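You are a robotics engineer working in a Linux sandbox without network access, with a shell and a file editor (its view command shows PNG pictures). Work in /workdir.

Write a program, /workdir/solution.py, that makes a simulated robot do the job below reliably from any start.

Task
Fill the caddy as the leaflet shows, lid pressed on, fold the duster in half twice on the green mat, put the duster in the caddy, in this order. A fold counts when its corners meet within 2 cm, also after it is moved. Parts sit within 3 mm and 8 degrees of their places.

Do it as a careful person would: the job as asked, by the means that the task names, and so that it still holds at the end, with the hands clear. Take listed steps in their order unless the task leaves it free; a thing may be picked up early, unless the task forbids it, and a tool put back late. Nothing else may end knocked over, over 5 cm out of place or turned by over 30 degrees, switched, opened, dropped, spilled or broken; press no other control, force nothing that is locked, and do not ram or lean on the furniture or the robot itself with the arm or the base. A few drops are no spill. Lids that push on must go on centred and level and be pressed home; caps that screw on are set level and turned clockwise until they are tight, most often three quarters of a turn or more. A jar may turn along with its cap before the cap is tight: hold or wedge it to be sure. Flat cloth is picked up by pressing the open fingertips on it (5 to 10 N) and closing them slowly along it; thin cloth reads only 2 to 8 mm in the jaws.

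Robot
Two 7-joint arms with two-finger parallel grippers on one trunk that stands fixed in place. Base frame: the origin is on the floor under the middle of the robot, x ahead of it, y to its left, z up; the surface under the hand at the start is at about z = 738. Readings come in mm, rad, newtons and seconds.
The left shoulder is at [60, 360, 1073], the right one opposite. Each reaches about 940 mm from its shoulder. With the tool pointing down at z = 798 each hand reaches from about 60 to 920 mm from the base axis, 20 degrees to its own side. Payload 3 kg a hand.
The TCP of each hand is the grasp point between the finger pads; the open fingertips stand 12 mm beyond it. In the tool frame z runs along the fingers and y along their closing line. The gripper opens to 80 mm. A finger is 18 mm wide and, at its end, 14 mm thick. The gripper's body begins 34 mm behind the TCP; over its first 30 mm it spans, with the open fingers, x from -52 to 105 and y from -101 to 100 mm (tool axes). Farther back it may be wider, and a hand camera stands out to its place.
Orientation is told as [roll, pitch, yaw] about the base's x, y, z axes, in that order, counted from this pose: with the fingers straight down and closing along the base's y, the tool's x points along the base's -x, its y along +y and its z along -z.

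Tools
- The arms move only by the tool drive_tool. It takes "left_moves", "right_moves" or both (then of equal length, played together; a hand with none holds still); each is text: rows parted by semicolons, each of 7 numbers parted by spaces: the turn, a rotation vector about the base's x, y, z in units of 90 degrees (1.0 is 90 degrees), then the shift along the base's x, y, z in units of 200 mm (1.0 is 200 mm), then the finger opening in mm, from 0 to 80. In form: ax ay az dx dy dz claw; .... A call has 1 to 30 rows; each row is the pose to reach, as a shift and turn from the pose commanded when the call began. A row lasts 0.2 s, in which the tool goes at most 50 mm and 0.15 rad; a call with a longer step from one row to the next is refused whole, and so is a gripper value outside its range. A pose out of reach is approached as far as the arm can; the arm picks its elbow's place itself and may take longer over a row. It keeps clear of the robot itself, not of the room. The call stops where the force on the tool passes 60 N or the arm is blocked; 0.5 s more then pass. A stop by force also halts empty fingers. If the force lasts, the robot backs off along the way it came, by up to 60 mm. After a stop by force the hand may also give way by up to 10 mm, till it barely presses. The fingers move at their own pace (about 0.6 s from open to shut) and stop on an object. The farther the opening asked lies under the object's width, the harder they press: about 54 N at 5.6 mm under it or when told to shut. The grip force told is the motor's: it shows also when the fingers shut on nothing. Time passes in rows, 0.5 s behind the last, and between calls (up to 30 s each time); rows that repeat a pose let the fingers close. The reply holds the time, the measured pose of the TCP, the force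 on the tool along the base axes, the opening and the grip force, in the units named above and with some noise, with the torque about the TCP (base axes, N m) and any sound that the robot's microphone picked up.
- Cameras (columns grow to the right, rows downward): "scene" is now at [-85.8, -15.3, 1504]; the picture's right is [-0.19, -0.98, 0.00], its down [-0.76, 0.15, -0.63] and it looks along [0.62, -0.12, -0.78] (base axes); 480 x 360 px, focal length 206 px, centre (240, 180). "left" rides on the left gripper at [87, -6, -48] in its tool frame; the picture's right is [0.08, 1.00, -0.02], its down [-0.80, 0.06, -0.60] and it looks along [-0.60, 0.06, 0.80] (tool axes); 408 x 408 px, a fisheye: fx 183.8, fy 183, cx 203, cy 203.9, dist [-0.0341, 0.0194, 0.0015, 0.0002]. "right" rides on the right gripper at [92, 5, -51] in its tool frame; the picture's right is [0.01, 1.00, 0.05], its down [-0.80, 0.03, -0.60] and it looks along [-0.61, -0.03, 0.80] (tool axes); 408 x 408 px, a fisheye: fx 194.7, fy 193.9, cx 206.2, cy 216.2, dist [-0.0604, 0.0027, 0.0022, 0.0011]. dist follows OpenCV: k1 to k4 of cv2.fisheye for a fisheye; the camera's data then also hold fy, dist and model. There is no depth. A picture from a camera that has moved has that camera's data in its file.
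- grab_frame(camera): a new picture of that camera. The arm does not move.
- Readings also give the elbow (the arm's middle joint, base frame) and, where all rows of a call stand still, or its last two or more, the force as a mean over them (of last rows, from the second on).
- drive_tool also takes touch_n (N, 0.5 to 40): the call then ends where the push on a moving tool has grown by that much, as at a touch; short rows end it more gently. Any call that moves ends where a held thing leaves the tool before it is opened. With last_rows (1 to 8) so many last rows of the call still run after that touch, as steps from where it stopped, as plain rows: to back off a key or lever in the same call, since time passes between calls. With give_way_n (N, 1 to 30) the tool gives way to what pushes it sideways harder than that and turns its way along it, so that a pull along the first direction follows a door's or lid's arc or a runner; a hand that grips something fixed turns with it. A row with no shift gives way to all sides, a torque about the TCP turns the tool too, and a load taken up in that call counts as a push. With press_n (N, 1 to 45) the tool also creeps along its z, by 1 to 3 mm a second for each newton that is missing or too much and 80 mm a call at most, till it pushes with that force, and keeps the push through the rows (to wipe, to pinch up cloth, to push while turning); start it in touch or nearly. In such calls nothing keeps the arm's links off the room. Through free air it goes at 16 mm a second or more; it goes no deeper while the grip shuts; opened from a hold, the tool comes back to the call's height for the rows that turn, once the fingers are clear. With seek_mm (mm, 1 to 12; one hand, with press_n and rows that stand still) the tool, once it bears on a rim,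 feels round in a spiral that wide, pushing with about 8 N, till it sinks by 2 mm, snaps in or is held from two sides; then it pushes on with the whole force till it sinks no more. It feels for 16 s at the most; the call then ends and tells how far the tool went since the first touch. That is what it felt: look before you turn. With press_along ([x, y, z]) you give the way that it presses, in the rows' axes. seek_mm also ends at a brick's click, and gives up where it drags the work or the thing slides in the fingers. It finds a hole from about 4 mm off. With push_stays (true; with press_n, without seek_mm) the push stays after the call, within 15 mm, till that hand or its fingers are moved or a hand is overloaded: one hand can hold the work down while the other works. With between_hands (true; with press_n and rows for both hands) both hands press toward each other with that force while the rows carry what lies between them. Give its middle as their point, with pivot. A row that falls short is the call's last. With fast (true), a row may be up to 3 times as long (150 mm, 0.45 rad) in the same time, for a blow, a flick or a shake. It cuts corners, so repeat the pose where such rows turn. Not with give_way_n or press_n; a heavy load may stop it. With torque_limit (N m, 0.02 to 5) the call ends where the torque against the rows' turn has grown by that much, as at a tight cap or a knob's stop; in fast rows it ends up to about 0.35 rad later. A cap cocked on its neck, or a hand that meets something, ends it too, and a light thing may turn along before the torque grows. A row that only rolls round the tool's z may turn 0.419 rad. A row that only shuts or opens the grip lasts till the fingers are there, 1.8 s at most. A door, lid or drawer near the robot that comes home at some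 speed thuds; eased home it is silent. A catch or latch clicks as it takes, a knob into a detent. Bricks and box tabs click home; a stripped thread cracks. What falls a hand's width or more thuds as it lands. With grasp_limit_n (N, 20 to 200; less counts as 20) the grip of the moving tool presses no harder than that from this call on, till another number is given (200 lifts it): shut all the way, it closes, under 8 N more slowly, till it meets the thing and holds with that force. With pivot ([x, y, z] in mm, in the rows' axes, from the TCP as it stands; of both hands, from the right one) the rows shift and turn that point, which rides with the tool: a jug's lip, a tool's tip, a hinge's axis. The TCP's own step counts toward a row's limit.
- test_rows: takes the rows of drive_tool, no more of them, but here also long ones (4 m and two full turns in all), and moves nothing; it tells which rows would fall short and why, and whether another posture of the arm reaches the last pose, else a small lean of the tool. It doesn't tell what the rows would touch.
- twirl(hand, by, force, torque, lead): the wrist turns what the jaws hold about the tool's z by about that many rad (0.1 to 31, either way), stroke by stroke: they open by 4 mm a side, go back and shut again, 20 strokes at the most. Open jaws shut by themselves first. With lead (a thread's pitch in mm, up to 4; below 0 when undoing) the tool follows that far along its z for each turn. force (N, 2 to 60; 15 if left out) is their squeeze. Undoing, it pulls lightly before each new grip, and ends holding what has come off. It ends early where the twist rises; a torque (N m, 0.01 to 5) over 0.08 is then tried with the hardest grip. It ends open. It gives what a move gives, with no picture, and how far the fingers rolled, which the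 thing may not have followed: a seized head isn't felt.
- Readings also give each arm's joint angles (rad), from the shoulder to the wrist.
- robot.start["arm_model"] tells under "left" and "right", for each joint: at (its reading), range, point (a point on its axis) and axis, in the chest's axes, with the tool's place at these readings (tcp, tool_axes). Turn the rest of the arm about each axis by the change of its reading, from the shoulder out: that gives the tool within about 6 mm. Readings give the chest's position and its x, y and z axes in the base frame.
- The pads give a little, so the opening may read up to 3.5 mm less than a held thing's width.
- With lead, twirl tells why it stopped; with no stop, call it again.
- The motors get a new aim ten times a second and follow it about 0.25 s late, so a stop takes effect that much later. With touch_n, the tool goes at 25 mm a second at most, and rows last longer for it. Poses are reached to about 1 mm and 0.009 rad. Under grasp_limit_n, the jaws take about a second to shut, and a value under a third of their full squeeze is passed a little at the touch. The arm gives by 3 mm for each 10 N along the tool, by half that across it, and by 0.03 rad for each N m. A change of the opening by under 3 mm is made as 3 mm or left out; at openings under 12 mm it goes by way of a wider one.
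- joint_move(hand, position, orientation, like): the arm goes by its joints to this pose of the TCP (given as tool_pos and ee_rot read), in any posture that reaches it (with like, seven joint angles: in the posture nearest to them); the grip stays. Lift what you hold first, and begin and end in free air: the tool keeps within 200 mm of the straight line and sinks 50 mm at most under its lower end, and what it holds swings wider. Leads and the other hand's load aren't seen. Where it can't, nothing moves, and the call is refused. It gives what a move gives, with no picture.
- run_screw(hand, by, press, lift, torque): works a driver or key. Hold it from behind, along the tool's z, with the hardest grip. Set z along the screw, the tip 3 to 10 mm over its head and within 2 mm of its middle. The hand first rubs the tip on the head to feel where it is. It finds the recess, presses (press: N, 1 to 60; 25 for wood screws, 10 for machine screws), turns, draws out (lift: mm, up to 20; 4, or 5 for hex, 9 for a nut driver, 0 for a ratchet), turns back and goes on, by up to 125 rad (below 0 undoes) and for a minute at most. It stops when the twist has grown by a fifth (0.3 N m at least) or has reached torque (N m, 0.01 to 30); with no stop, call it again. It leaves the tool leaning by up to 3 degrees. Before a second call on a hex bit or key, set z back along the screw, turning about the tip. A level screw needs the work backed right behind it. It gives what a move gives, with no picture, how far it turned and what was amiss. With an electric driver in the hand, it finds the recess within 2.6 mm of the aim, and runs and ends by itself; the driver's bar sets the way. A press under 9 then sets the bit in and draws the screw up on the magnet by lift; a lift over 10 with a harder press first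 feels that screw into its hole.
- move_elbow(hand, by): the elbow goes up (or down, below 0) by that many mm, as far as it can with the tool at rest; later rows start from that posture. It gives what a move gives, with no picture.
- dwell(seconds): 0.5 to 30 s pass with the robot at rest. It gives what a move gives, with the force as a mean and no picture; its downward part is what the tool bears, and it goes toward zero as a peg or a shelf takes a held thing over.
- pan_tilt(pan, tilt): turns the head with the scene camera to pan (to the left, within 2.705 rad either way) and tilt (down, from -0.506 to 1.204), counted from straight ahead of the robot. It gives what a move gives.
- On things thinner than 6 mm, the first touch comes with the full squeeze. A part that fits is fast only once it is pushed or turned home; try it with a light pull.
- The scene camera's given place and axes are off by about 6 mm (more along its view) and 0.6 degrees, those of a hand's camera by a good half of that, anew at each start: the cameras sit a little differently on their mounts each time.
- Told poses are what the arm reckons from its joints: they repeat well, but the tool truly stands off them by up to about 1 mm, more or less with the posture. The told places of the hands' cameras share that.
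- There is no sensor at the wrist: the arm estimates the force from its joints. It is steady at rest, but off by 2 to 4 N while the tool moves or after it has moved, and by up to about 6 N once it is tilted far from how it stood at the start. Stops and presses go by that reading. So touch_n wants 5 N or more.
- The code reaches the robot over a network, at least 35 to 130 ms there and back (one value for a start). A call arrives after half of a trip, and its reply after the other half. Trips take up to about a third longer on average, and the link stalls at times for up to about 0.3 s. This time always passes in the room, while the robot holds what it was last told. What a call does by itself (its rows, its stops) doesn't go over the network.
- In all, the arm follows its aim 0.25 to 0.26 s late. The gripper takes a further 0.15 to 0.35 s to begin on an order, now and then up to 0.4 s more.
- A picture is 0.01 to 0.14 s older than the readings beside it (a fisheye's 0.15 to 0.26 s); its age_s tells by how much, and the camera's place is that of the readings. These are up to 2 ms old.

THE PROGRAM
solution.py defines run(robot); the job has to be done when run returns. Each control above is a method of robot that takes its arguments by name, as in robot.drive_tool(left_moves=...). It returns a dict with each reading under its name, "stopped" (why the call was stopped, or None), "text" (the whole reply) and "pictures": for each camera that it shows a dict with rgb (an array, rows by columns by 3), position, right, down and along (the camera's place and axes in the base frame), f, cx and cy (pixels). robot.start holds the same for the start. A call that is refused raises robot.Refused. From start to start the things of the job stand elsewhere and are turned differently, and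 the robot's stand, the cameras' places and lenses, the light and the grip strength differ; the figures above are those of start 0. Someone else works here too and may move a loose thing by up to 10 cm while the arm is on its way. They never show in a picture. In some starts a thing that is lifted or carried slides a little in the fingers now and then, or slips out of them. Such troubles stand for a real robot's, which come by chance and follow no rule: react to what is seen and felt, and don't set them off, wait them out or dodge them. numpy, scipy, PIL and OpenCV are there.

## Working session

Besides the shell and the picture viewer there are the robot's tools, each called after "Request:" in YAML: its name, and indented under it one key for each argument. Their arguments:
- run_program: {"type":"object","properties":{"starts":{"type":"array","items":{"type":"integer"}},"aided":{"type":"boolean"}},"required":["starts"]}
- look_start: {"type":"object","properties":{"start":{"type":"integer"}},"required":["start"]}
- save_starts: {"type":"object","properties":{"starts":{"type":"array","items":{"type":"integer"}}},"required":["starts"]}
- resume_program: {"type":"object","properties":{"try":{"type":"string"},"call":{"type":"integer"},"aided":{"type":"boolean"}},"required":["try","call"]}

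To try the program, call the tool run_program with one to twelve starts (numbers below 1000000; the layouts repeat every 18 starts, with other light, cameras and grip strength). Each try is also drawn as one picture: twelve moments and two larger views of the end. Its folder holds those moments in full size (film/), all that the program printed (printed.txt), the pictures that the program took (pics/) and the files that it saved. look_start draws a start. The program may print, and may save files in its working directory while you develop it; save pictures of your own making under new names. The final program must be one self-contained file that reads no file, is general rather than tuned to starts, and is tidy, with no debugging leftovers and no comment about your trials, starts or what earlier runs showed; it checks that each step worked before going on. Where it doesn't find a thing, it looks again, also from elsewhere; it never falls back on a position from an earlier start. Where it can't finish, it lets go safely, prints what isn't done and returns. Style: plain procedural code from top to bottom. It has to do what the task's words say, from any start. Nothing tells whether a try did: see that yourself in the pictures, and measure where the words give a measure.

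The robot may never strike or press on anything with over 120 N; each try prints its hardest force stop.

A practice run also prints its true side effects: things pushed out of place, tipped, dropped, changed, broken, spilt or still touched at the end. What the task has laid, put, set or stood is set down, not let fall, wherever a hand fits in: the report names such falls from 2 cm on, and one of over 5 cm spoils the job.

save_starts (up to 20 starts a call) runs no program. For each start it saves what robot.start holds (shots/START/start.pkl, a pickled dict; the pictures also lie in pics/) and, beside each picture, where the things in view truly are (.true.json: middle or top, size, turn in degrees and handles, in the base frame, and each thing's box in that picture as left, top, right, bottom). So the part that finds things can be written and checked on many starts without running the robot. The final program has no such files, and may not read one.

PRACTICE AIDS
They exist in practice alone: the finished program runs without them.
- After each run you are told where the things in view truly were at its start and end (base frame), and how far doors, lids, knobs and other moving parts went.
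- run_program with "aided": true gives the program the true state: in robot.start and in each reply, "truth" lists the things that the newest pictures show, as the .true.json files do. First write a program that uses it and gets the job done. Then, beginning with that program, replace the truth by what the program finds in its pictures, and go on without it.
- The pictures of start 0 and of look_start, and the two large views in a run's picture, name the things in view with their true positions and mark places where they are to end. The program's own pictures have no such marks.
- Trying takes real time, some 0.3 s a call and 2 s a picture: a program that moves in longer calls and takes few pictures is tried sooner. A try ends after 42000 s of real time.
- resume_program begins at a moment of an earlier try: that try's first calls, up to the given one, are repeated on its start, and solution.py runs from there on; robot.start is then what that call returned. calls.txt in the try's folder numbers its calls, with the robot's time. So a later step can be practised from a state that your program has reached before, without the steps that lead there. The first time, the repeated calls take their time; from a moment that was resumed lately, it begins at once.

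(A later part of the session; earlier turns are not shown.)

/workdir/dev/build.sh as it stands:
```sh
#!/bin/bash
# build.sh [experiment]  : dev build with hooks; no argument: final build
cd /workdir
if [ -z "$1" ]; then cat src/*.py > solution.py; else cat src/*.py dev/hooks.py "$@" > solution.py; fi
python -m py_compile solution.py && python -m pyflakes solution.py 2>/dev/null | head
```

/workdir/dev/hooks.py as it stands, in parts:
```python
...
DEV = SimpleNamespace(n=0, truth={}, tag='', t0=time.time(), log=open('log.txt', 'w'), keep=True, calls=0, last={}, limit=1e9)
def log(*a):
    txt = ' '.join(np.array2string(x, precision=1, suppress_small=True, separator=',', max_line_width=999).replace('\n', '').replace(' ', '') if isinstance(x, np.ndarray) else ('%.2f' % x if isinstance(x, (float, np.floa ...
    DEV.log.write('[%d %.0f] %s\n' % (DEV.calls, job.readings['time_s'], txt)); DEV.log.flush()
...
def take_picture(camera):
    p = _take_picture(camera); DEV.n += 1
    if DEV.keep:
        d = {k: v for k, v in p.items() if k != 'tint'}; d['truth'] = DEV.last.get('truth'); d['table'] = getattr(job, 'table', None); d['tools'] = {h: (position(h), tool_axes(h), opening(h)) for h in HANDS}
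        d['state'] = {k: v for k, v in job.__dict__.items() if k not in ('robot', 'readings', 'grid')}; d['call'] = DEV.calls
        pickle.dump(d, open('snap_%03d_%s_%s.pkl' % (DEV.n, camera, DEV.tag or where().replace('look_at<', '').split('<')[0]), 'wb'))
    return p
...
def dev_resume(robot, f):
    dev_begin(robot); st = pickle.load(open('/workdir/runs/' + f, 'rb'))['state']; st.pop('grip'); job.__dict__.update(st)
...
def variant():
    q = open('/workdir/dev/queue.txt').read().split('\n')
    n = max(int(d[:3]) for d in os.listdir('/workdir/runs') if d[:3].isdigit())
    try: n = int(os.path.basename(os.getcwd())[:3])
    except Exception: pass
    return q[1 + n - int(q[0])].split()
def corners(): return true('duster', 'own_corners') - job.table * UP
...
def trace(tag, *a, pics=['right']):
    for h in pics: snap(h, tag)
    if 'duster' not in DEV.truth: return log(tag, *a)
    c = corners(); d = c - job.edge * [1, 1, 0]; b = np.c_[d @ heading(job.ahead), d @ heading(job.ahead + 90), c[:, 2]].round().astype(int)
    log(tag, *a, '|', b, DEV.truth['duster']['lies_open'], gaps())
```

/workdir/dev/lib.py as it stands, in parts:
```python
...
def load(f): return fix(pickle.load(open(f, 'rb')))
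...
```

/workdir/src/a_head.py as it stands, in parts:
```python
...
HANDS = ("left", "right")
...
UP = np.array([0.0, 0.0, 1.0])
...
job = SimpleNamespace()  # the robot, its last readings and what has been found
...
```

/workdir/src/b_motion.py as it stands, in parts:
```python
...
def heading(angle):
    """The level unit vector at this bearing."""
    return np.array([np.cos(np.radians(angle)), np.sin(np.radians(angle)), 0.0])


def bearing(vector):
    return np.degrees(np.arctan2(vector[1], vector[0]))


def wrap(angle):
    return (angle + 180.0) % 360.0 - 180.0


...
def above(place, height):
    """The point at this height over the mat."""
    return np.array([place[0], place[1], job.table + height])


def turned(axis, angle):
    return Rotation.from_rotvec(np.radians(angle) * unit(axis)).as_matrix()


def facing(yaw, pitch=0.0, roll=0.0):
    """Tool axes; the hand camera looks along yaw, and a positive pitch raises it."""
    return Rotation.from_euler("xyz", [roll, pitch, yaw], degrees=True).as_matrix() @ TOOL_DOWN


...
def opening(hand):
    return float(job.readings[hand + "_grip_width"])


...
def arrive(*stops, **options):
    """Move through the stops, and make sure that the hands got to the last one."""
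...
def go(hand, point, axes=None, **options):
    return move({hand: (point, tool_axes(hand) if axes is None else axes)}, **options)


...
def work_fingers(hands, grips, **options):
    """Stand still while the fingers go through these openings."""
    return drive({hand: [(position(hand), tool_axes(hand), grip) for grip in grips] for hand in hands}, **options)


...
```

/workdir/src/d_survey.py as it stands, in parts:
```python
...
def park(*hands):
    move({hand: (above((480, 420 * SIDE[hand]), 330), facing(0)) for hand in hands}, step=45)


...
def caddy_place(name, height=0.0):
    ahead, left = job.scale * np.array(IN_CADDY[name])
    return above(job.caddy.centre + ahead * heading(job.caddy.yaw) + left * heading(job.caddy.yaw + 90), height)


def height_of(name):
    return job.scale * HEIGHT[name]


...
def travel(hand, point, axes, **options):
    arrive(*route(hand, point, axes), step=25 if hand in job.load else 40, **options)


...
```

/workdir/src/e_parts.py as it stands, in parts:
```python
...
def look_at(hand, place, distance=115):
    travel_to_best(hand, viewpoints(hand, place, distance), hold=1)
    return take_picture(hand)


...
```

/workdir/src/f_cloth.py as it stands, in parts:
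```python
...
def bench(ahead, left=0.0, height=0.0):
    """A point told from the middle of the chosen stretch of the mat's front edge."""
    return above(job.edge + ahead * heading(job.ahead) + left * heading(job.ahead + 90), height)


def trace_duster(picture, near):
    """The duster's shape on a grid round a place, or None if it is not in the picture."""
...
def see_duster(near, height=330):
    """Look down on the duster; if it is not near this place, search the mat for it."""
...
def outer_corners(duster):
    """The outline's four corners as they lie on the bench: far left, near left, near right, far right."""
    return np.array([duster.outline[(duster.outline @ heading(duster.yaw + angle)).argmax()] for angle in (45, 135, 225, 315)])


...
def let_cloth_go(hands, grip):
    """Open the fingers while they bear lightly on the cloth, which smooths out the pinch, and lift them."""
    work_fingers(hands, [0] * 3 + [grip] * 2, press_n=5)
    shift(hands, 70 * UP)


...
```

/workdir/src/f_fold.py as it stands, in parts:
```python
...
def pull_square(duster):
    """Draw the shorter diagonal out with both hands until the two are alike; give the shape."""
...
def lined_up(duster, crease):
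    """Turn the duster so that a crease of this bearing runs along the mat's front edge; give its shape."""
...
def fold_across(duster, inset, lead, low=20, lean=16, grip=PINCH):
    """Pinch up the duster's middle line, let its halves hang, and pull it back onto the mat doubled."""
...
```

```bash
cd /workdir && cat src/e_parts.py; cat dev/x_try.py; cat runs/051_start4/log.txt | cut -c1-220; ls runs/051_start4
```

```text
# ---------------------------------------------------------------- close looks

def viewpoints(hand, place, distance=115):
    """Poses that bring the hand camera over a place, or as nearly so as reach and room allow."""
    choices = []
    inward = heading(bearing(SHOULDER[hand] - place))
    for short, pitch in ((0, 10), (0, 25), (50, 10), (50, 30), (100, -10)):
        for yaw in range(0, 360, 15):
            axes = facing(yaw, pitch)
            if short < 100 or heading(yaw) @ inward < -0.7:
                choices.append((place + distance * UP + short * inward - axes @ CAMERA, axes, 1.5 * short + 2 * abs(pitch - 10)))
    return ranked_poses(hand, choices, 80, job.load.get(hand))


def look_at(hand, place, distance=115):
    travel_to_best(hand, viewpoints(hand, place, distance), hold=1)
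    return take_picture(hand)


def take_turn(place):
    """The right hand wherever it reaches with ease, else the nearer one; the other makes way."""
    right_reaches = apart(place, SHOULDER["right"]) < max(740, apart(place, SHOULDER["left"]))
    park("left" if right_reaches else "right")
    return "right" if right_reaches else "left"


def sight_seat(name, distance=115):
    """Look down on the recess or the hole, and put the caddy where it is seen."""
    expected = caddy_place(name, height_of("block"))
    found = find_circle(look_at("right", expected, distance), expected, job.scale * RADIUS[name], distance / 3)
    if found is None:
        raise Setback(f"the caddy's {name} is not where it was expected")
    job.caddy.centre = job.caddy.centre + found - expected
    return found


def measure_caddy():
    """Find the caddy's recess and hole, and from them its place, its yaw and the size of the things."""
    for last in (False, True):
        try:
            recess = sight_seat("recess", 150)
            break
        except Setback:
            job.caddy.yaw += 180
            if last:
                raise
    expected = caddy_place("hole", height_of("block"))
    picture = look_at("right", (recess + expected) / 2, 150)
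    recess = find_circle(picture, recess, job.scale * RADIUS["recess"], 15)
    hole = find_circle(picture, expected, job.scale * RADIUS["hole"], 30)
    if recess is None or hole is None:
        raise Setback("the caddy's hole was not found")
    job.scale = apart(recess, hole) / apart(IN_CADDY["recess"], IN_CADDY["hole"])
    job.caddy.yaw = bearing(recess - hole) - 90
    job.caddy.centre = above(job.caddy.centre + recess - caddy_place("recess"), 0)


def calibrate_camera():
    """See the recess and the hole from several sides, and work out how the right camera sits on its hand."""
    names = ("recess", "hole")
    seats = np.array([caddy_place(name, height_of("block")) for name in names])
    sightings = []
    for seat, turn, distance in ((0, 0, 110), (1, 0, 110), (1, 150, 110), (0, 150, 110), (0, 150, 230), (0, 0, 230)):
        wanted = facing(bearing(seats[0] - SHOULDER["right"]) + turn)
        poses = viewpoints("right", seats[seat], distance)
        travel_to_best("right", sorted(poses, key=lambda pose: -round(np.sum(pose[1] * wanted), 2)), hold=1)
        picture = take_picture("right")
        for index, name in enumerate(names):
            found = find_circle(picture, seats[index], job.scale * RADIUS[name], 18)
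            if found is not None:
                sightings.append((picture, index, project(picture, found)))

    def misfits(values):
        places = seats + np.c_[values[6:].reshape(2, 2), [0, 0]]
        pixels = [project({**picture, **corrected_camera(picture, values[:6])}, places[index]) - pixel
                  for picture, index, pixel in sightings]
        return np.concatenate([*pixels, 0.5 * values[:6] / [3, 3, 3, 0.005, 0.005, 0.005]])

    fit = least_squares(misfits, np.zeros(10), loss="soft_l1")
    log('calib', len(sightings), fit.x[:3], np.degrees(fit.x[3:6]), np.abs(fit.fun).max())
    if len(sightings) < 7 or np.percentile(np.abs(fit.fun), 85) > 1.5:
        raise Setback("the views of the caddy do not agree")
    job.camera_error["right"] = fit.x[:6]


def find_caddy():
    job.caddy = None
    feel_table()
    measure_caddy()
    calibrate_camera()
    measure_caddy()


# ---------------------------------------------------------------- picking up and setting down

def lowest_grasp(axes, grip):
    """Height of the TCP at which the fingertips just clear what lies under them."""
    return 1.5 + np.abs(axes[2]) @ [9, grip / 2 + 14, TIP]


def grasp(hand, point, axes, width, extent):
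    """Come down gently round a part, whose outer points are extent, and shut the fingers on it."""
    if go(hand, point, axes, step=5, touch_n=8) and position(hand)[2] > point[2] + 3:
        raise Setback("the fingers met something on their way down")
    work_fingers([hand], [0, 0], grasp_limit_n=200)
    local = (extent - point) @ axes
    job.load[hand] = SimpleNamespace(width=width, axes=axes, box=[local.min(0), local.max(0)],
                                     height=position(hand)[2] - extent[:, 2].min())
    check_hold(hand)


def holds(hand):
    return hand in job.load and abs(opening(hand) - job.load[hand].width) < 7


def check_hold(hand):
    if not holds(hand):
        raise Setback("the fingers do not hold the part")


def let_go(hand, wider=20):
    job.load.pop(hand, None)
    work_fingers([hand], [min(opening(hand) + wider, 80)] * 2)


def set_down(hand, spot, turns=range(0, 360, 20)):
    """Lay what the hand holds on the mat, turned by one of these angles (the first are liked best) since it lay."""
    load = job.load[hand]
    choices = [(above(spot, load.height), turned(UP, turn) @ load.axes, 3 * rank) for rank, turn in enumerate(turns)]
    travel_to_best(hand, ranked_poses(hand, choices, 80), back=8)
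    check_hold(hand)
    touch_down(hand, 10)
    let_go(hand)
    shift([hand], 110 * UP)


def fit_in(choices, depth, push):
    """Bring the held part over its seat, which it enters by that depth, and push it in; give what is left to go."""
    point, axes = travel_to_best("right", ranked_poses("right", choices, opening("right") + 15), back=depth + 20)
    check_hold("right")
    go_exactly("right", point + (depth + 12) * UP, axes)
    touch_down("right", depth + 20)
    log('touched', position("right") - point, force("right"))
    if position("right")[2] > point[2] + depth / 2:
        work_fingers(["right"], [0] * 3, press_n=12, press_along=[0, 0, -1], seek_mm=5)
        log('sought', position("right") - point)
    press_down("right", push)
    log('pressed', position("right") - point, force("right"), opening("right"))
    return position("right")[2] - point[2]


# ---------------------------------------------------------------- the tin and its lid

def find_round(name, picture, near, within):
    """The middle of the top of the tin or the lid, or None; only the lid has a label inside its rim."""
    found = find_circle(picture, near, job.scale * RADIUS[name], within)
    if found is None or is_yellow(sample(picture, level_grid(found, 12, 1), "tint")).mean() < 0.5:
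        return None
    if name == "lid":
        return find_circle(picture, found, job.scale * RADIUS["label"], 5)
    return found if find_circle(picture, found, 0.85 * job.scale * RADIUS["label"], 5) is None else None


def rim(name, middle):
    return np.array([middle + job.scale * RADIUS[name] * heading(angle) for angle in range(0, 360, 30)])


def pick_round(name, guesses):
    """Take the tin or the lid in the upright right hand, bringing it nearer first if need be.

    Gives the middle of its underside in tool axes."""
    for guess in guesses:
        hand, top = take_turn(guess), above(guess, ground(guess) + height_of(name))
        top = find_round(name, look_at(hand, top), top, 40)
        if top is not None:
            break
    else:
        raise Setback(f"the {name} was not found")
    forget(top, 45)
    upright = hand == "right" and apart(top, SHOULDER[hand]) < 780
    foot, choices = top - height_of(name) * UP, []
    for pitch in (0,) if upright else (0, 10, 20, 30, 40, -10, -20):
        for yaw in range(0, 360, 15):
            axes = facing(yaw, pitch)
            choices.append((foot + max(0.85 * height_of(name), lowest_grasp(axes, 80)) * UP, axes, 2 * abs(pitch)))
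    point, axes = travel_to_best(hand, ranked_poses(hand, choices, 80), back=25, grip=80)
    grasp(hand, point, axes, 2 * job.scale * RADIUS[name], rim(name, foot))
    if upright:
        return (foot - position(hand)) @ tool_axes(hand) * [1, 0, 1]
    spot = open_spot(BETWEEN_HANDS, 110)
    set_down(hand, spot)
    return pick_round(name, [spot])


def upright_choices(seat, foot):
    """Poses of the upright hand that bring a point, given in tool axes, to a seat."""
    return [(seat - facing(yaw) @ foot, facing(yaw), 0) for yaw in job.caddy.yaw + np.arange(0, 360, 15)]


def seat_tin():
    """Stand the tin in the caddy's recess."""
    survey()
    foot = pick_round("tin", job.guesses["tin"])
    floor = above(sight_seat("recess", 125), height_of("recess"))
    fit_in(upright_choices(floor, foot), height_of("block") - height_of("recess"), 12)
    let_go("right", 14)
    shift(["right"], 80 * UP, hold=1)
    top = floor + height_of("tin") * UP
    aslant = find_round("tin", take_picture("right"), top, 20)
    straight = find_round("tin", look_at("right", top), top, 20)
    log('tin seen', aslant is not None and aslant - top, straight is not None and straight - top)
    if aslant is None or straight is None or apart(straight, top) > 9 or apart(aslant, straight) > 3:
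        raise Setback("the tin does not stand in its recess")
    stow("recess", job.scale * RADIUS["lid"], height_of("recess") + height_of("tin") - 3)


def set_lid():
    """Set the lid on the tin."""
    survey()
    foot = pick_round("lid", job.guesses["lid"])
    expected = caddy_place("recess", height_of("recess") + height_of("tin"))
    top = find_round("tin", look_at("right", expected), expected, 35)
    if top is None:
        raise Setback("the tin is not where it was put")
    job.caddy.centre = job.caddy.centre + top - expected
    overlap = height_of("tin") + height_of("lid") - height_of("closed tin")
    fit_in(upright_choices(top - overlap * UP, foot), overlap, 20)
    let_go("right", 14)
    shift(["right"], 50 * UP)


def lid_on_tin():
    """The middle of the lid's top if it lies on the tin, else None."""
    top = caddy_place("recess", height_of("recess") + height_of("closed tin"))
    return find_round("lid", look_at("right", top), top, 20)


def close_tin():
    """Put the lid on the tin and press it home."""
    if lid_on_tin() is None:
        set_lid()
    top = lid_on_tin()
    if top is None:
        raise Setback("the lid does not lie on the tin")
    travel_to_best("right", ranked_poses("right", upright_choices(top + 14 * UP, [0, 0, TIP]), 0), grip=0, hold=2)
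    touch_down("right", 18)
    press_down("right", 40)
    proud = position("right")[2] - TIP - top[2]
    log('lid proud', proud, force("right"))
    shift(["right"], 30 * UP)
    work_fingers(["right"], [80, 80])
    if proud > 2.5:
        foot, axes = top + (proud - height_of("lid")) * UP, tool_axes("right")
        grasp("right", foot + lowest_grasp(axes, 80) * UP, axes, 2 * job.scale * RADIUS["lid"], rim("lid", foot))
        raise Setback("the lid did not go home")


# ---------------------------------------------------------------- the brush

def find_brush(picture, near):
    """The end of the red handle and the level direction from it to the bristles, or None."""
    grid = level_grid(near, 120, 1)
    red = redness(sample(picture, grid, "tint")) * in_view(picture, grid)
    handle = grid[largest_patch(ndimage.binary_opening(red > max(0.65 * np.percentile(red, 99.3), 0.35), iterations=2))]
    if len(handle) < 700:
        return None
    along = np.linalg.svd(handle - handle.mean(0), full_matrices=False)[2][0]
    spread = (handle - handle.mean(0)) @ along
    if abs(np.ptp(spread) / (job.scale * HANDLE_LENGTH) - 1) > 0.15:
        return None
    along *= -np.sign(spread.min() + spread.max())  # the handle thickens toward the bristles
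    return handle.mean(0) - 0.543 * job.scale * HANDLE_LENGTH * along, along


def slanted_grasp(place, yaw):
    """The grasp of a lying brush from which a quarter turn of the hand stands it on its handle."""
    axes = facing(yaw, 43)
    return above(place, ground(place) + lowest_grasp(axes, 50)), axes


def pick_brush(guesses, turned_round=False):
    """Take the brush aslant in the right hand, laying it handy first if need be.

    Gives its handle's end and its direction in tool axes."""
    width, length = height_of("brush"), job.scale * BRUSH_LENGTH
    for guess in guesses:
        hand, near = take_turn(guess), above(guess, ground(guess) + width / 2)
        found = find_brush(look_at(hand, near, 135), near)
        if found:
            break
    else:
        raise Setback("the brush was not found")
    end, along = found
    for share in np.linspace(0, 1, 9):
        forget(end + share * length * along, 24)
    extent = np.concatenate([rectangle(end + length / 2 * along + side * width / 2 * UP, bearing(along), length, width)
                             for side in (-1, 1)])
    slanted = slanted_grasp(end + 0.7 * length * along, bearing(along))
    if hand == "right" and ranked_poses(hand, [(*slanted, 0)], 62) and in_reach(*route(hand, *slanted)):
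        travel(hand, slanted[0] + 25 * UP, slanted[1], grip=50)
        grasp(hand, *slanted, width, extent)
        return (end - width / 6 * UP - position(hand)) @ tool_axes(hand) * [1, 0, 1], unit(along + 0.035 * UP) @ slanted[1]
    if turned_round:
        raise Setback("the brush does not lie handy")

    middle, choices = end + 0.57 * length * along, []
    for turn in (0, 180):
        for pitch, roll in ((0, 0), (20, 0), (35, 0), (-15, 0), (0, 12), (0, -12), (20, 12), (20, -12)):
            axes = facing(bearing(along) + turn, pitch, roll)
            choices.append((above(middle, ground(middle) + lowest_grasp(axes, 45)), axes, abs(pitch) + 4 * abs(roll)))
    grasp(hand, *travel_to_best(hand, ranked_poses(hand, choices, 45), back=25, grip=45), width, extent)
    spot = open_spot(BETWEEN_HANDS, 130)
    yaws = bearing(spot - SHOULDER["right"]) + np.array([80, 60, 100, 120, 40, 140, 160, -60, -80])
    set_down(hand, spot, [yaw - bearing(along) for yaw in yaws if ranked_poses("right", [(*slanted_grasp(spot, yaw), 0)], 80)])
    return pick_brush([spot], True)


def stand_brush():
    """Stand the brush on its handle in the caddy's hole."""
    survey()
    hole = sight_seat("hole")
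    end, along = pick_brush(job.guesses["brush"])
    lying = tool_axes("right") @ along
    upright = turned(np.cross(lying, UP), np.degrees(np.arccos(lying[2]))) @ tool_axes("right")
    floor, depth = above(hole, height_of("hole")), height_of("block") - height_of("hole")
    choices = [(floor - turned(UP, turn) @ upright @ end, turned(UP, turn) @ upright, 0) for turn in range(0, 360, 10)]
    if shift(["right"], 22 * UP, step=8):
        raise Setback("the brush slipped")
    point, axes = travel_to_best("right", ranked_poses("right", choices, 40), back=depth + 20, hold=1)
    seen = find_circle(take_picture("right"), hole, job.scale * RADIUS["hole"], 15)
    log('brush', tt('wax brush'), hole, seen is not None and seen - hole, bearing(axes[:, 2]) - job.caddy.yaw, np.array(job.readings['right_joint angles']))
    if seen is None or apart(seen, hole) > 5:
        raise Setback("the caddy's hole is not where it was")
    if fit_in([(point, axes, 0)], depth, 12) > 0.65 * depth:
        raise Setback("the brush did not enter its hole")
    let_go("right")
    go("right", position("right") - 60 * tool_axes("right")[:, 2], step=15, hold=1)
    handle = np.array([[hole + height * UP + side * axes[:, 1] for side in range(-12, 13)] for height in (15, 30, 45)])
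    if (redness(sample(take_picture("right"), handle, "tint")) > 0.5).sum(1).min() < 6:
        raise Setback("the brush does not stand in its hole")
    shift(["right"], 100 * UP)
    stow("hole", 14, height_of("hole") + job.scale * BRUSH_LENGTH)


def run(robot):
    dev_resume(robot, '050_start4/snap_023_right_see_duster.pkl')
    d = pull_square(see_duster(bench(180), 280))
    fold_across(lined_up(d, d.yaw + 90), 14, 0)
    d = see_duster(bench(120), 280)
    d = lined_up(d, d.yaw); trace('turned', d.depth, d.width, pics=[])
[3 460] skew -9.16 [9.5,17.1,26.9,7.2] | [[57,158,1],[327,135,15],[322,-148,1],[40,-117,2]] 0.88 [271,284,284,275,405,383]
[7 470] pulled -0.93 -1.39 | [[54,161,1],[328,138,20],[323,-149,2],[35,-121,4]] 0.93 [276,289,288,283,411,392]
[11 479] skew 4.51 [7.4,19.4,14.2,6.8] | [[55,160,1],[331,139,20],[323,-148,2],[37,-121,3]] 0.91 [277,287,288,282,408,393]
[16 489] pinched 2.20 2.20 | [[67,161,1],[315,142,17],[305,-149,2],[56,-128,2]] 0.82 [249,250,292,289,391,375]
[20 494] hang 263.26 | [[105,140,27],[112,145,53],[93,-141,38],[90,-143,35]] 0.15 [27,4,288,283,282,290]
[24 499] edge | [[-21,140,-126],[-15,145,-102],[-30,-141,-114],[-33,-143,-114]] 0.14 [25,4,287,283,281,289]
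[27 502] laid | [[42,139,5],[68,146,1],[50,-147,1],[53,-144,5]] 0.46 [27,6,293,284,286,290]
[31 505] released | [[40,138,5],[68,146,1],[50,-147,1],[53,-143,5]] 0.48 [29,6,293,281,285,289]
[42 533] turned 302.17 153.63 | [[31,-72,5],[25,-44,1],[313,-80,1],[310,-77,5]] 0.48 [29,6,290,279,282,287]
calls.txt
film
film.png
log.txt
pics
printed.txt
snap_001_right_see_duster.pkl
snap_002_right_pulled.pkl
snap_003_right_see_duster.pkl
snap_004_left_pinched.pkl
snap_005_right_pinched.pkl
snap_006_left_hang.pkl
snap_007_right_hang.pkl
snap_008_left_edge.pkl
snap_009_right_edge.pkl
snap_010_left_laid.pkl
snap_011_right_laid.pkl
snap_012_left_released.pkl
snap_013_right_released.pkl
snap_014_right_see_duster.pkl
snap_015_right_see_duster.pkl
solution.py
```

```bash
cd /workdir && python - <<'E'
import pickle
p=pickle.load(open('runs/051_start4/snap_015_right_see_duster.pkl','rb'))
t=p['truth']
if isinstance(t,dict): print(t.keys()); t=t['things']
for x in t: print(x)
E
cat runs/051_start4/printed.txt | head -20; tail -5 runs/051_start4/calls.txt | cut -c1-200; python dev/vis.py raw /tmp/a.png 5 150 1.15 runs/051_start4/snap_00[13-9]* runs/051_start4/snap_01[0-5]*
```

```text
{'name': 'duster', 'centre': [474.0, 7.0, 742.0], 'corners': [[633.0, 38.0, 743.0], [359.0, 119.0, 744.0], [318.0, -27.0, 741.0], [590.0, -102.0, 737.0]], 'top_z': 756.0, 'own_corners': [[318.0, -27.0, 741.0], [319.0, 2.0, 737.0], [590.0, -102.0, 737.0], [588.0, -98.0, 741.0]], 'lies_open': 0.48}
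{'name': 'green mat', 'top': [592.0, -269.0, 736.0], 'size': [930.0, 690.0], 'yaw': -104.0}
{'name': 'caddy', 'top': [427.0, -529.0, 742.0], 'size': [205.0, 205.0], 'yaw': -84.0}
{'name': 'waxing caddy leaflet', 'centre': [817.0, -337.0, 863.0], 'size': [402.0, 184.0, 254.0], 'yaw': -104.0, 'tilt': 0, 'foot_top_z': [736.0, 990.0]}
319 525.0 s drive_tool
320 526.0 s drive_tool
321 526.9 s drive_tool
322 532.8 s drive_tool
323 532.9 s grab_frame
```

View /tmp/a.png

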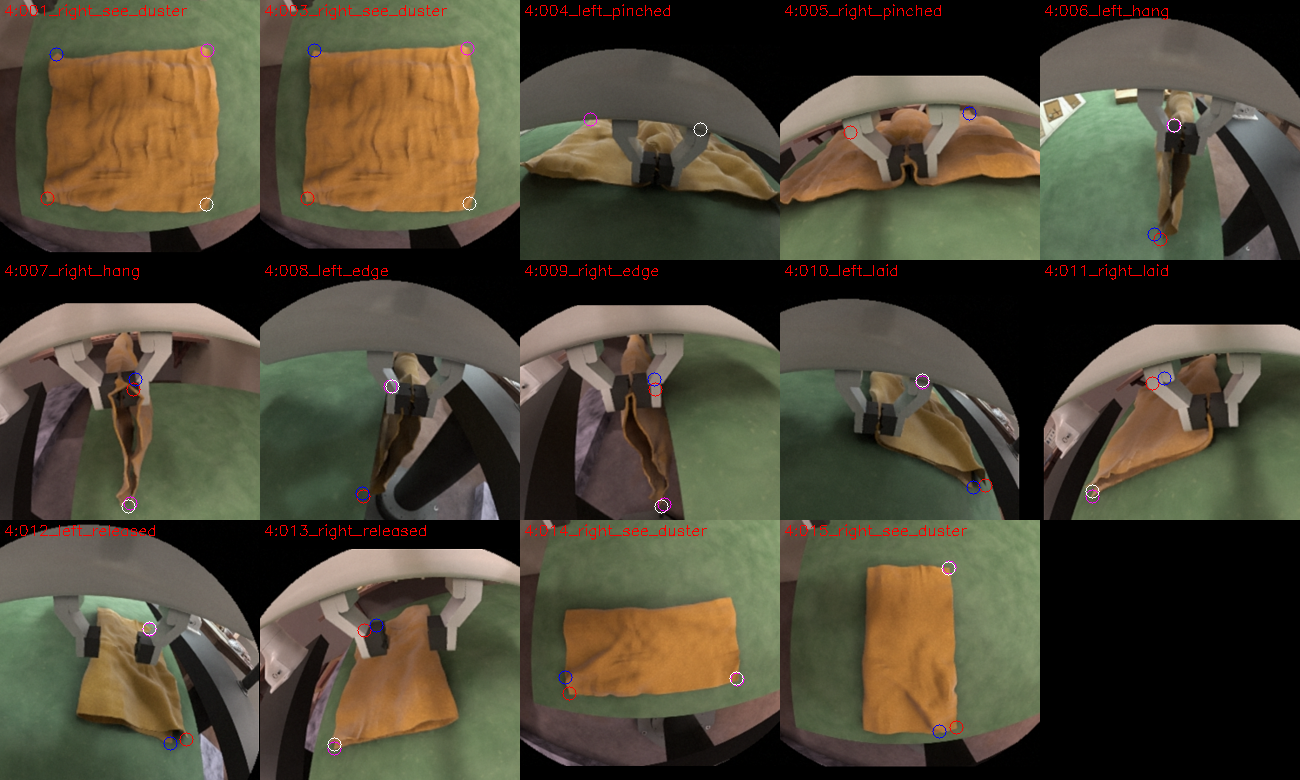

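```bash
cd /workdir && cat > dev/x_try.py <<'E'
def run(robot):
    global pinch
    dev_resume(robot, '050_start4/snap_023_right_see_duster.pkl'); DEV.limit = job.readings['time_s'] + 200
    d = pull_square(see_duster(bench(180), 280))
    p0 = pinch
    def shifted(poses, grip):
        poses['left'] = (poses['left'][0] - 11 * heading(job.ahead), poses['left'][1]); p0(poses, grip)
    pinch = shifted
    fold_across(lined_up(d, d.yaw + 90), 14, 0)
    pinch = p0
    d = see_duster(bench(120), 280)
    d = lined_up(d, d.yaw); trace('turned', d.depth, d.width, pics=[])
    fold_across(d, 16, 6)
    d = see_duster(bench(120), 220); trace('twice', d.depth, d.width, pics=[])
E
dev/build.sh dev/x_try.py; echo ok
```

```text
ok
```

Request:
resume_program:
  try: "050_start4"
  call: 281
  aided: true

```text
start 4: the program ran to its end; ended at 547 s after 54 calls; force stops 0; side effects: none; picture: runs/052_start4/film.png
truly, at the start (base frame, mm): wax tin middle [678.0, -187.0, 757.0], turned 179.0 degrees; wax brush middle [609.0, 47.0, 746.0], turned 157.0 degrees; tin lid middle [693.0, -3.0, 742.0], turned -31.0 degrees; duster middle [422.0, -33.0, 752.0], its own corners [[473.0, 18.0, 737.0], [527.0, -35.0, 750.0], [360.0, -32.0, 737.0], [348.0, 37.0, 737.0]], 25% lying open; green mat top [592.0, -269.0, 736.0], turned -104.0 degrees; caddy top [427.0, -528.0, 742.0], turned -84.0 degrees; caddy middle [389.0, -532.0, 752.0], turned -84.0 degrees; ladder rung middle [320.0, -753.0, 836.0], turned -104.0 degrees; ladder rung middle [375.0, -767.0, 836.0], turned -104.0 degrees; ladder rung middle [265.0, -740.0, 836.0], turned -104.0 degrees; waxing caddy leaflet middle [817.0, -337.0, 863.0], turned -104.0 degrees
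truly, at the end (base frame, mm): wax tin middle [273.0, -498.0, 770.0], turned -159.0 degrees; tin lid middle [273.0, -498.0, 789.0], turned 170.0 degrees; duster middle [419.0, 17.0, 745.0], its own corners [[360.0, 94.0, 738.0], [373.0, 104.0, 748.0], [370.0, 107.0, 750.0], [385.0, 95.0, 749.0]], 26% lying open; green mat top [592.0, -269.0, 736.0], turned -104.0 degrees; caddy top [427.0, -529.0, 742.0], turned -84.0 degrees
```

```bash
cd /workdir && cut -c1-200 runs/052_start4/log.txt | head -40; python dev/vis.py raw /tmp/a.png 5 150 1.15 runs/052_start4/snap_01[4-9]* runs/052_start4/snap_02*
```

```text
[3 460] skew -3.37 [9.7,23.8,25.7,6.9] | [[57,158,1],[327,135,15],[322,-148,1],[40,-117,2]] 0.88 [271,284,284,275,405,383]
[8 470] pinched 2.20 2.20 | [[69,159,1],[313,136,20],[304,-151,2],[57,-129,2]] 0.81 [246,249,288,288,390,369]
[11 474] hang 261.14 | [[101,146,33],[111,135,30],[86,-147,31],[86,-137,30]] 0.15 [15,10,283,283,293,273]
[15 479] edge | [[-19,146,-112],[-9,135,-117],[-38,-147,-113],[-39,-138,-112]] 0.14 [16,9,283,285,294,275]
[18 482] laid | [[53,147,4],[46,135,1],[46,-156,1],[50,-138,5]] 0.48 [14,19,291,285,303,273]
[22 485] released | [[53,146,4],[46,135,1],[45,-155,1],[49,-137,5]] 0.49 [14,19,291,283,302,272]
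[33 513] turned 302.21 149.64 | [[318,71,3],[305,80,1],[19,68,1],[38,66,5]] 0.49 [16,20,287,280,299,268]
[38 523] pinched 3.70 2.00 | [[302,59,3],[287,76,2],[36,72,1],[56,60,4]] 0.43 [23,24,250,246,266,231]
[41 526] hang 111.28 | [[118,50,32],[95,59,35],[80,70,33],[79,65,59]] 0.13 [25,26,19,50,43,30]
[44 532] edge | [[-10,48,-125],[-26,58,-117],[-36,70,-119],[-36,67,-91]] 0.12 [21,28,16,47,35,29]
[47 536] laid | [[45,52,3],[54,66,11],[52,69,14],[70,58,13]] 0.24 [19,21,5,28,22,18]
[51 538] released | [[43,55,2],[53,68,12],[49,70,14],[67,62,13]] 0.26 [19,19,5,27,20,15]
[54 547] twice 158.60 154.68 | [[43,55,2],[53,68,12],[49,70,14],[67,62,13]] 0.26 [19,19,5,27,20,15]
```

View /tmp/a.png

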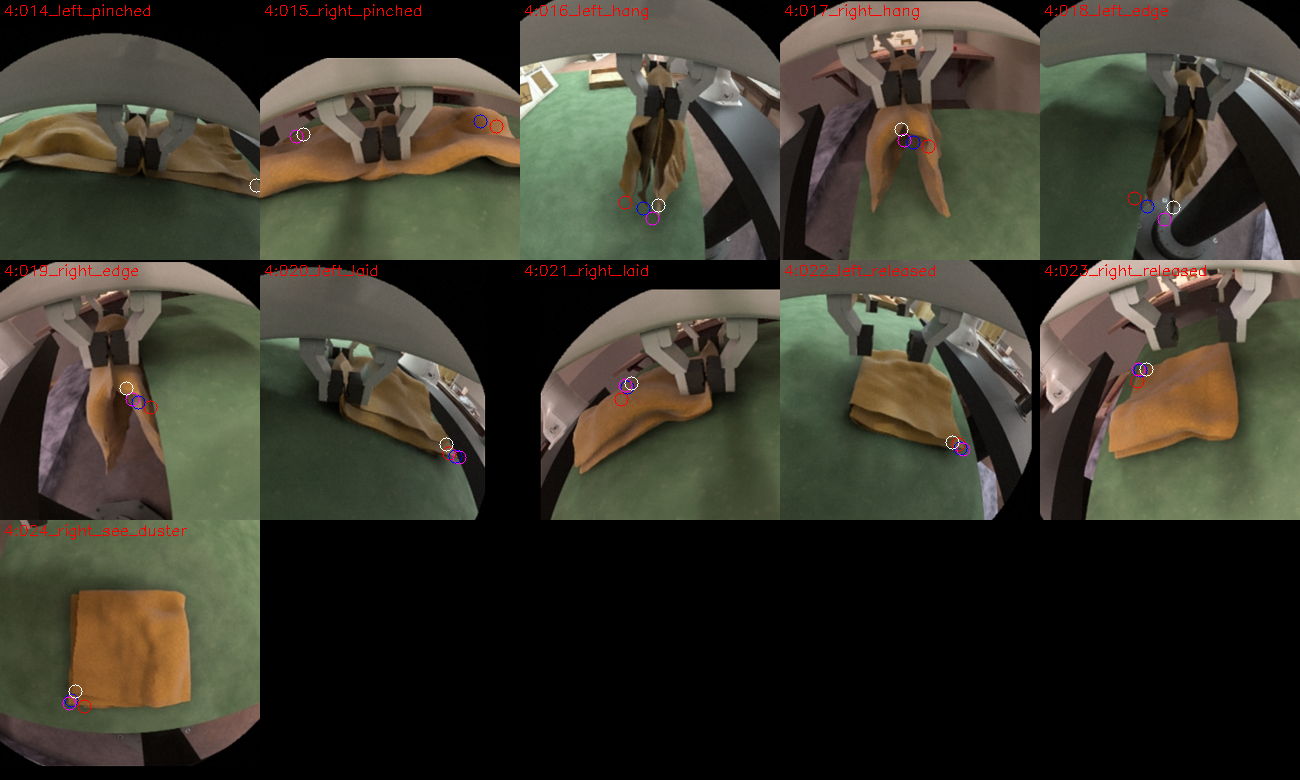

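```bash
cd /workdir && cat > dev/x_try.py <<'E'
def run(robot):
    dev_resume(robot, '052_start4/snap_024_right_see_duster.pkl'); DEV.limit = job.readings['time_s'] + 120
    r, op, twist, press = map(float, variant()); log('variant', r, op, twist, press)
    d = trace_duster(take_picture('right'), bench(120, 0, 8)); trace('before', pics=[])
    corner = outer_corners(d)[1]; out = heading(d.yaw + 135); corner = above(corners().mean(0), 0)
    place = corner - r * out; off = place - d.centre
    axes = facing(bearing(-out) + twist)
    travel('right', above(place, 45), axes, grip=op); go('right', above(place, 24))
    work_fingers(['right'], [op] * 5 + [0] * 2, press_n=press, grasp_limit_n=60)
    trace('pinched', opening('right'))
    go('right', above(place - 30 * out, 190), step=20, hold=1)
    travel('left', above(place + 260 * heading(job.ahead + 90), 190), facing(job.ahead - 90, -35), hold=1)
    trace('hang', opening('right'), pics=HANDS); park('left')
    tray = caddy_place('tray', height_of('tray'))
    way = job.caddy.yaw + 45; T = turned(UP, wrap(way - bearing(out))); way = heading(way)
    end = tray + T @ off
    arrive({'right': (end - 150 * way + 190 * UP, T @ axes)}, step=25)
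    trace('over')
    arrive({'right': (end - 140 * way + 150 * UP, T @ axes)}, {'right': (end - 20 * way + 45 * UP, T @ axes)}, {'right': (end + 24 * UP, T @ axes)}, step=15)
    trace('landed')
    let_cloth_go(['right'], op)
    look_at('right', tray, 200); trace('end')
E
printf "53\n62 80 0 10\n55 70 90 10\n48 60 0 20\n" > dev/queue.txt; dev/build.sh dev/x_try.py; echo ok
```

```text
ok
```

Request:
resume_program:
  try: "052_start4"
  call: 335
  aided: true

```text
start 4: the program ran to its end; ended at 585 s after 20 calls; force stops 0; side effects: none; picture: runs/053_start4/film.png
truly, at the start (base frame, mm): wax tin middle [678.0, -187.0, 757.0], turned 179.0 degrees; wax brush middle [609.0, 47.0, 746.0], turned 157.0 degrees; tin lid middle [693.0, -3.0, 742.0], turned -31.0 degrees; duster middle [422.0, -33.0, 752.0], its own corners [[473.0, 18.0, 737.0], [527.0, -35.0, 750.0], [360.0, -32.0, 737.0], [348.0, 37.0, 737.0]], 25% lying open; green mat top [592.0, -269.0, 736.0], turned -104.0 degrees; caddy top [427.0, -528.0, 742.0], turned -84.0 degrees; caddy middle [389.0, -532.0, 752.0], turned -84.0 degrees; ladder rung middle [320.0, -753.0, 836.0], turned -104.0 degrees; ladder rung middle [375.0, -767.0, 836.0], turned -104.0 degrees; ladder rung middle [265.0, -740.0, 836.0], turned -104.0 degrees; waxing caddy leaflet middle [817.0, -337.0, 863.0], turned -104.0 degrees
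truly, at the end (base frame, mm): wax tin middle [273.0, -498.0, 770.0], turned -159.0 degrees; wax brush middle [284.0, -602.0, 803.0], turned -124.0 degrees; tin lid middle [273.0, -498.0, 789.0], turned 170.0 degrees; duster middle [426.0, -523.0, 753.0], its own corners [[476.0, -446.0, 765.0], [484.0, -450.0, 771.0], [486.0, -445.0, 773.0], [483.0, -468.0, 776.0]], 22% lying open; green mat top [592.0, -269.0, 736.0], turned -104.0 degrees; caddy top [427.0, -529.0, 742.0], turned -84.0 degrees; caddy middle [390.0, -533.0, 752.0], turned -84.0 degrees; ladder rung middle [375.0, -767.0, 836.0], turned -104.0 degrees; ladder rung middle [320.0, -753.0, 836.0], turned -104.0 degrees; ladder rung middle [265.0, -740.0, 836.0], turned -104.0 degrees; rung stand middle [320.0, -753.0, 750.0], turned -14.0 degrees
```

```bash
cd /workdir && cut -c1-200 runs/053_start4/log.txt | head -40; python dev/vis.py raw /tmp/a.png 5 150 1.15 runs/053_start4/snap_00[2-9]*
```

```text
[0 547] variant 62.00 80.00 0.00 10.00
[1 547] before | [[43,55,2],[53,68,12],[49,70,14],[67,62,13]] 0.26 [19,19,5,27,20,15]
[5 556] pinched 5.30 | [[49,59,19],[58,61,30],[53,64,38],[74,54,34]] 0.18 [14,24,10,30,20,18]
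[9 564] hang 5.30 | [[70,34,187],[78,36,197],[72,41,202],[93,28,201]] 0.15 [13,24,9,28,17,17]
[12 574] over | [[221,-581,196],[230,-587,205],[231,-580,209],[229,-603,210]] 0.16 [14,23,8,28,17,17]
[14 578] landed | [[283,-444,31],[293,-450,39],[296,-444,43],[292,-466,44]] 0.19 [14,23,8,27,17,17]
[20 584] end | [[284,-442,29],[292,-444,35],[293,-438,37],[296,-461,40]] 0.22 [11,23,6,26,13,19]
```

View /tmp/a.png

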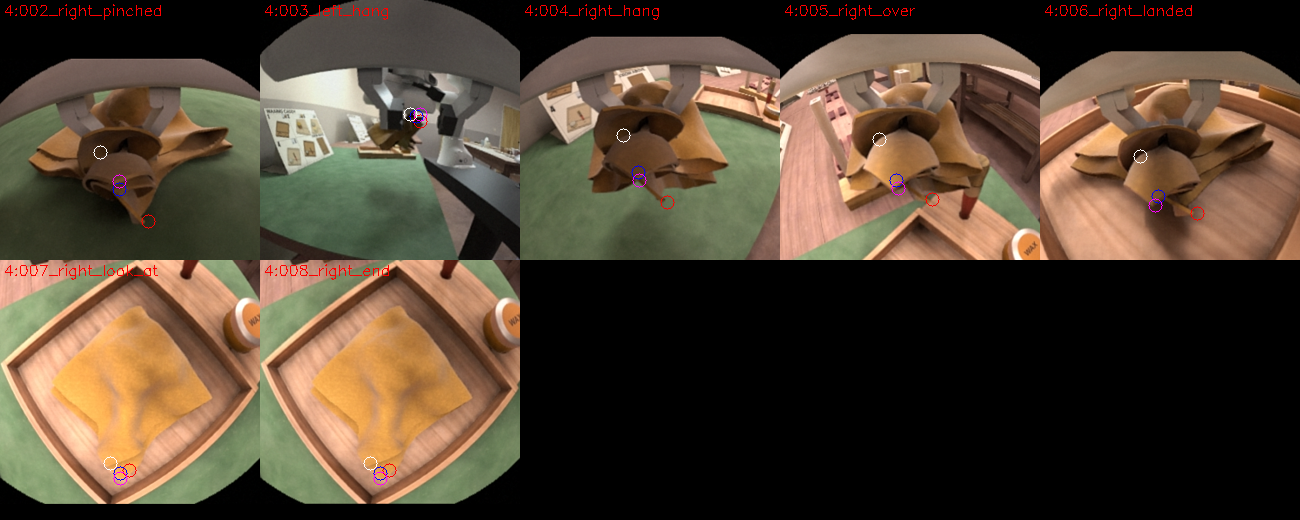

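Request:
resume_program:
  try: "052_start4"
  call: 335
  aided: true

```text
start 4: the program ran to its end; ended at 584 s after 20 calls; force stops 0; side effects: none; picture: runs/054_start4/film.png
truly, at the start (base frame, mm): wax tin middle [678.0, -187.0, 757.0], turned 179.0 degrees; wax brush middle [609.0, 47.0, 746.0], turned 157.0 degrees; tin lid middle [693.0, -3.0, 742.0], turned -31.0 degrees; duster middle [422.0, -33.0, 752.0], its own corners [[473.0, 18.0, 737.0], [527.0, -35.0, 750.0], [360.0, -32.0, 737.0], [348.0, 37.0, 737.0]], 25% lying open; green mat top [592.0, -269.0, 736.0], turned -104.0 degrees; caddy top [427.0, -528.0, 742.0], turned -84.0 degrees; caddy middle [389.0, -532.0, 752.0], turned -84.0 degrees; ladder rung middle [320.0, -753.0, 836.0], turned -104.0 degrees; ladder rung middle [375.0, -767.0, 836.0], turned -104.0 degrees; ladder rung middle [265.0, -740.0, 836.0], turned -104.0 degrees; waxing caddy leaflet middle [817.0, -337.0, 863.0], turned -104.0 degrees
truly, at the end (base frame, mm): wax tin middle [273.0, -498.0, 770.0], turned -159.0 degrees; wax brush middle [284.0, -601.0, 803.0], turned -124.0 degrees; tin lid middle [273.0, -498.0, 789.0], turned 170.0 degrees; duster middle [434.0, -525.0, 752.0], its own corners [[497.0, -468.0, 753.0], [480.0, -476.0, 746.0], [482.0, -465.0, 748.0], [486.0, -473.0, 749.0]], 24% lying open; green mat top [592.0, -269.0, 736.0], turned -104.0 degrees; caddy top [427.0, -529.0, 742.0], turned -84.0 degrees; caddy middle [390.0, -533.0, 752.0], turned -84.0 degrees; ladder rung middle [375.0, -767.0, 836.0], turned -104.0 degrees; ladder rung middle [320.0, -753.0, 836.0], turned -104.0 degrees; rung stand middle [320.0, -753.0, 750.0], turned -14.0 degrees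; ladder rung middle [265.0, -740.0, 836.0], turned -104.0 degrees; waxing caddy leaflet middle [817.0, -337.0, 863.0], turned -104.0 degrees
```

Request:
resume_program:
  try: "052_start4"
  call: 335
  aided: true

```text
start 4: the program ran to its end; ended at 590 s after 20 calls; force stops 0; side effects: none; picture: runs/055_start4/film.png
truly, at the start (base frame, mm): wax tin middle [678.0, -187.0, 757.0], turned 179.0 degrees; wax brush middle [609.0, 47.0, 746.0], turned 157.0 degrees; tin lid middle [693.0, -3.0, 742.0], turned -31.0 degrees; duster middle [422.0, -33.0, 752.0], its own corners [[473.0, 18.0, 737.0], [527.0, -35.0, 750.0], [360.0, -32.0, 737.0], [348.0, 37.0, 737.0]], 25% lying open; green mat top [592.0, -269.0, 736.0], turned -104.0 degrees; caddy top [427.0, -528.0, 742.0], turned -84.0 degrees; caddy middle [389.0, -532.0, 752.0], turned -84.0 degrees; ladder rung middle [320.0, -753.0, 836.0], turned -104.0 degrees; ladder rung middle [375.0, -767.0, 836.0], turned -104.0 degrees; ladder rung middle [265.0, -740.0, 836.0], turned -104.0 degrees; waxing caddy leaflet middle [817.0, -337.0, 863.0], turned -104.0 degrees
truly, at the end (base frame, mm): wax tin middle [273.0, -498.0, 770.0], turned -159.0 degrees; wax brush middle [284.0, -601.0, 803.0], turned -124.0 degrees; tin lid middle [273.0, -498.0, 789.0], turned 170.0 degrees; duster middle [431.0, -531.0, 755.0], its own corners [[514.0, -482.0, 760.0], [456.0, -453.0, 753.0], [486.0, -445.0, 761.0], [484.0, -467.0, 772.0]], 25% lying open; green mat top [592.0, -269.0, 736.0], turned -104.0 degrees; caddy top [427.0, -529.0, 742.0], turned -84.0 degrees; caddy middle [390.0, -533.0, 752.0], turned -84.0 degrees; ladder rung middle [320.0, -753.0, 836.0],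 turned -104.0 degrees; ladder rung middle [375.0, -767.0, 836.0], turned -104.0 degrees; ladder rung middle [265.0, -740.0, 836.0], turned -104.0 degrees; rung stand middle [320.0, -753.0, 750.0], turned -14.0 degrees
```

```bash
cd /workdir && cut -c1-200 runs/05[45]_start4/log.txt | grep -v before | head -40; python dev/vis.py raw /tmp/a.png 5 150 1.15 runs/05[45]_start4/snap_00[24568]*
```

```text
[0 547] variant 55.00 70.00 90.00 10.00
[5 555] pinched 4.00 | [[67,42,1],[74,48,1],[74,50,3],[90,40,3]] 0.20 [10,18,3,23,11,17]
[9 563] hang 4.00 | [[64,81,43],[94,17,153],[97,17,156],[111,12,166]] 0.20 [131,18,4,149,134,22]
[12 574] over | [[262,-552,54],[215,-612,161],[216,-614,164],[218,-629,175]] 0.20 [131,19,4,150,135,22]
[14 578] landed | [[306,-461,20],[289,-474,10],[286,-473,14],[285,-490,13]] 0.21 [24,17,5,36,24,16]
[20 584] end | [[309,-458,17],[295,-470,10],[294,-459,12],[300,-466,13]] 0.24 [20,9,11,13,16,7]
[0 547] variant 48.00 60.00 0.00 20.00
[5 556] pinched 3.10 | [[48,62,7],[56,71,10],[61,73,25],[73,54,26]] 0.20 [13,22,16,32,25,28]
[9 564] hang 3.10 | [[106,18,5],[77,41,153],[78,47,187],[92,32,188]] 0.15 [153,21,35,184,187,39]
[12 575] over | [[216,-615,11],[229,-585,167],[237,-579,198],[232,-601,199]] 0.15 [159,23,33,189,192,36]
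[14 579] landed | [[328,-468,24],[271,-451,8],[301,-442,32],[298,-465,33]] 0.22 [61,24,39,32,39,39]
[20 589] end | [[329,-468,24],[266,-453,17],[293,-438,25],[296,-460,36]] 0.25 [65,25,32,36,46,37]
```

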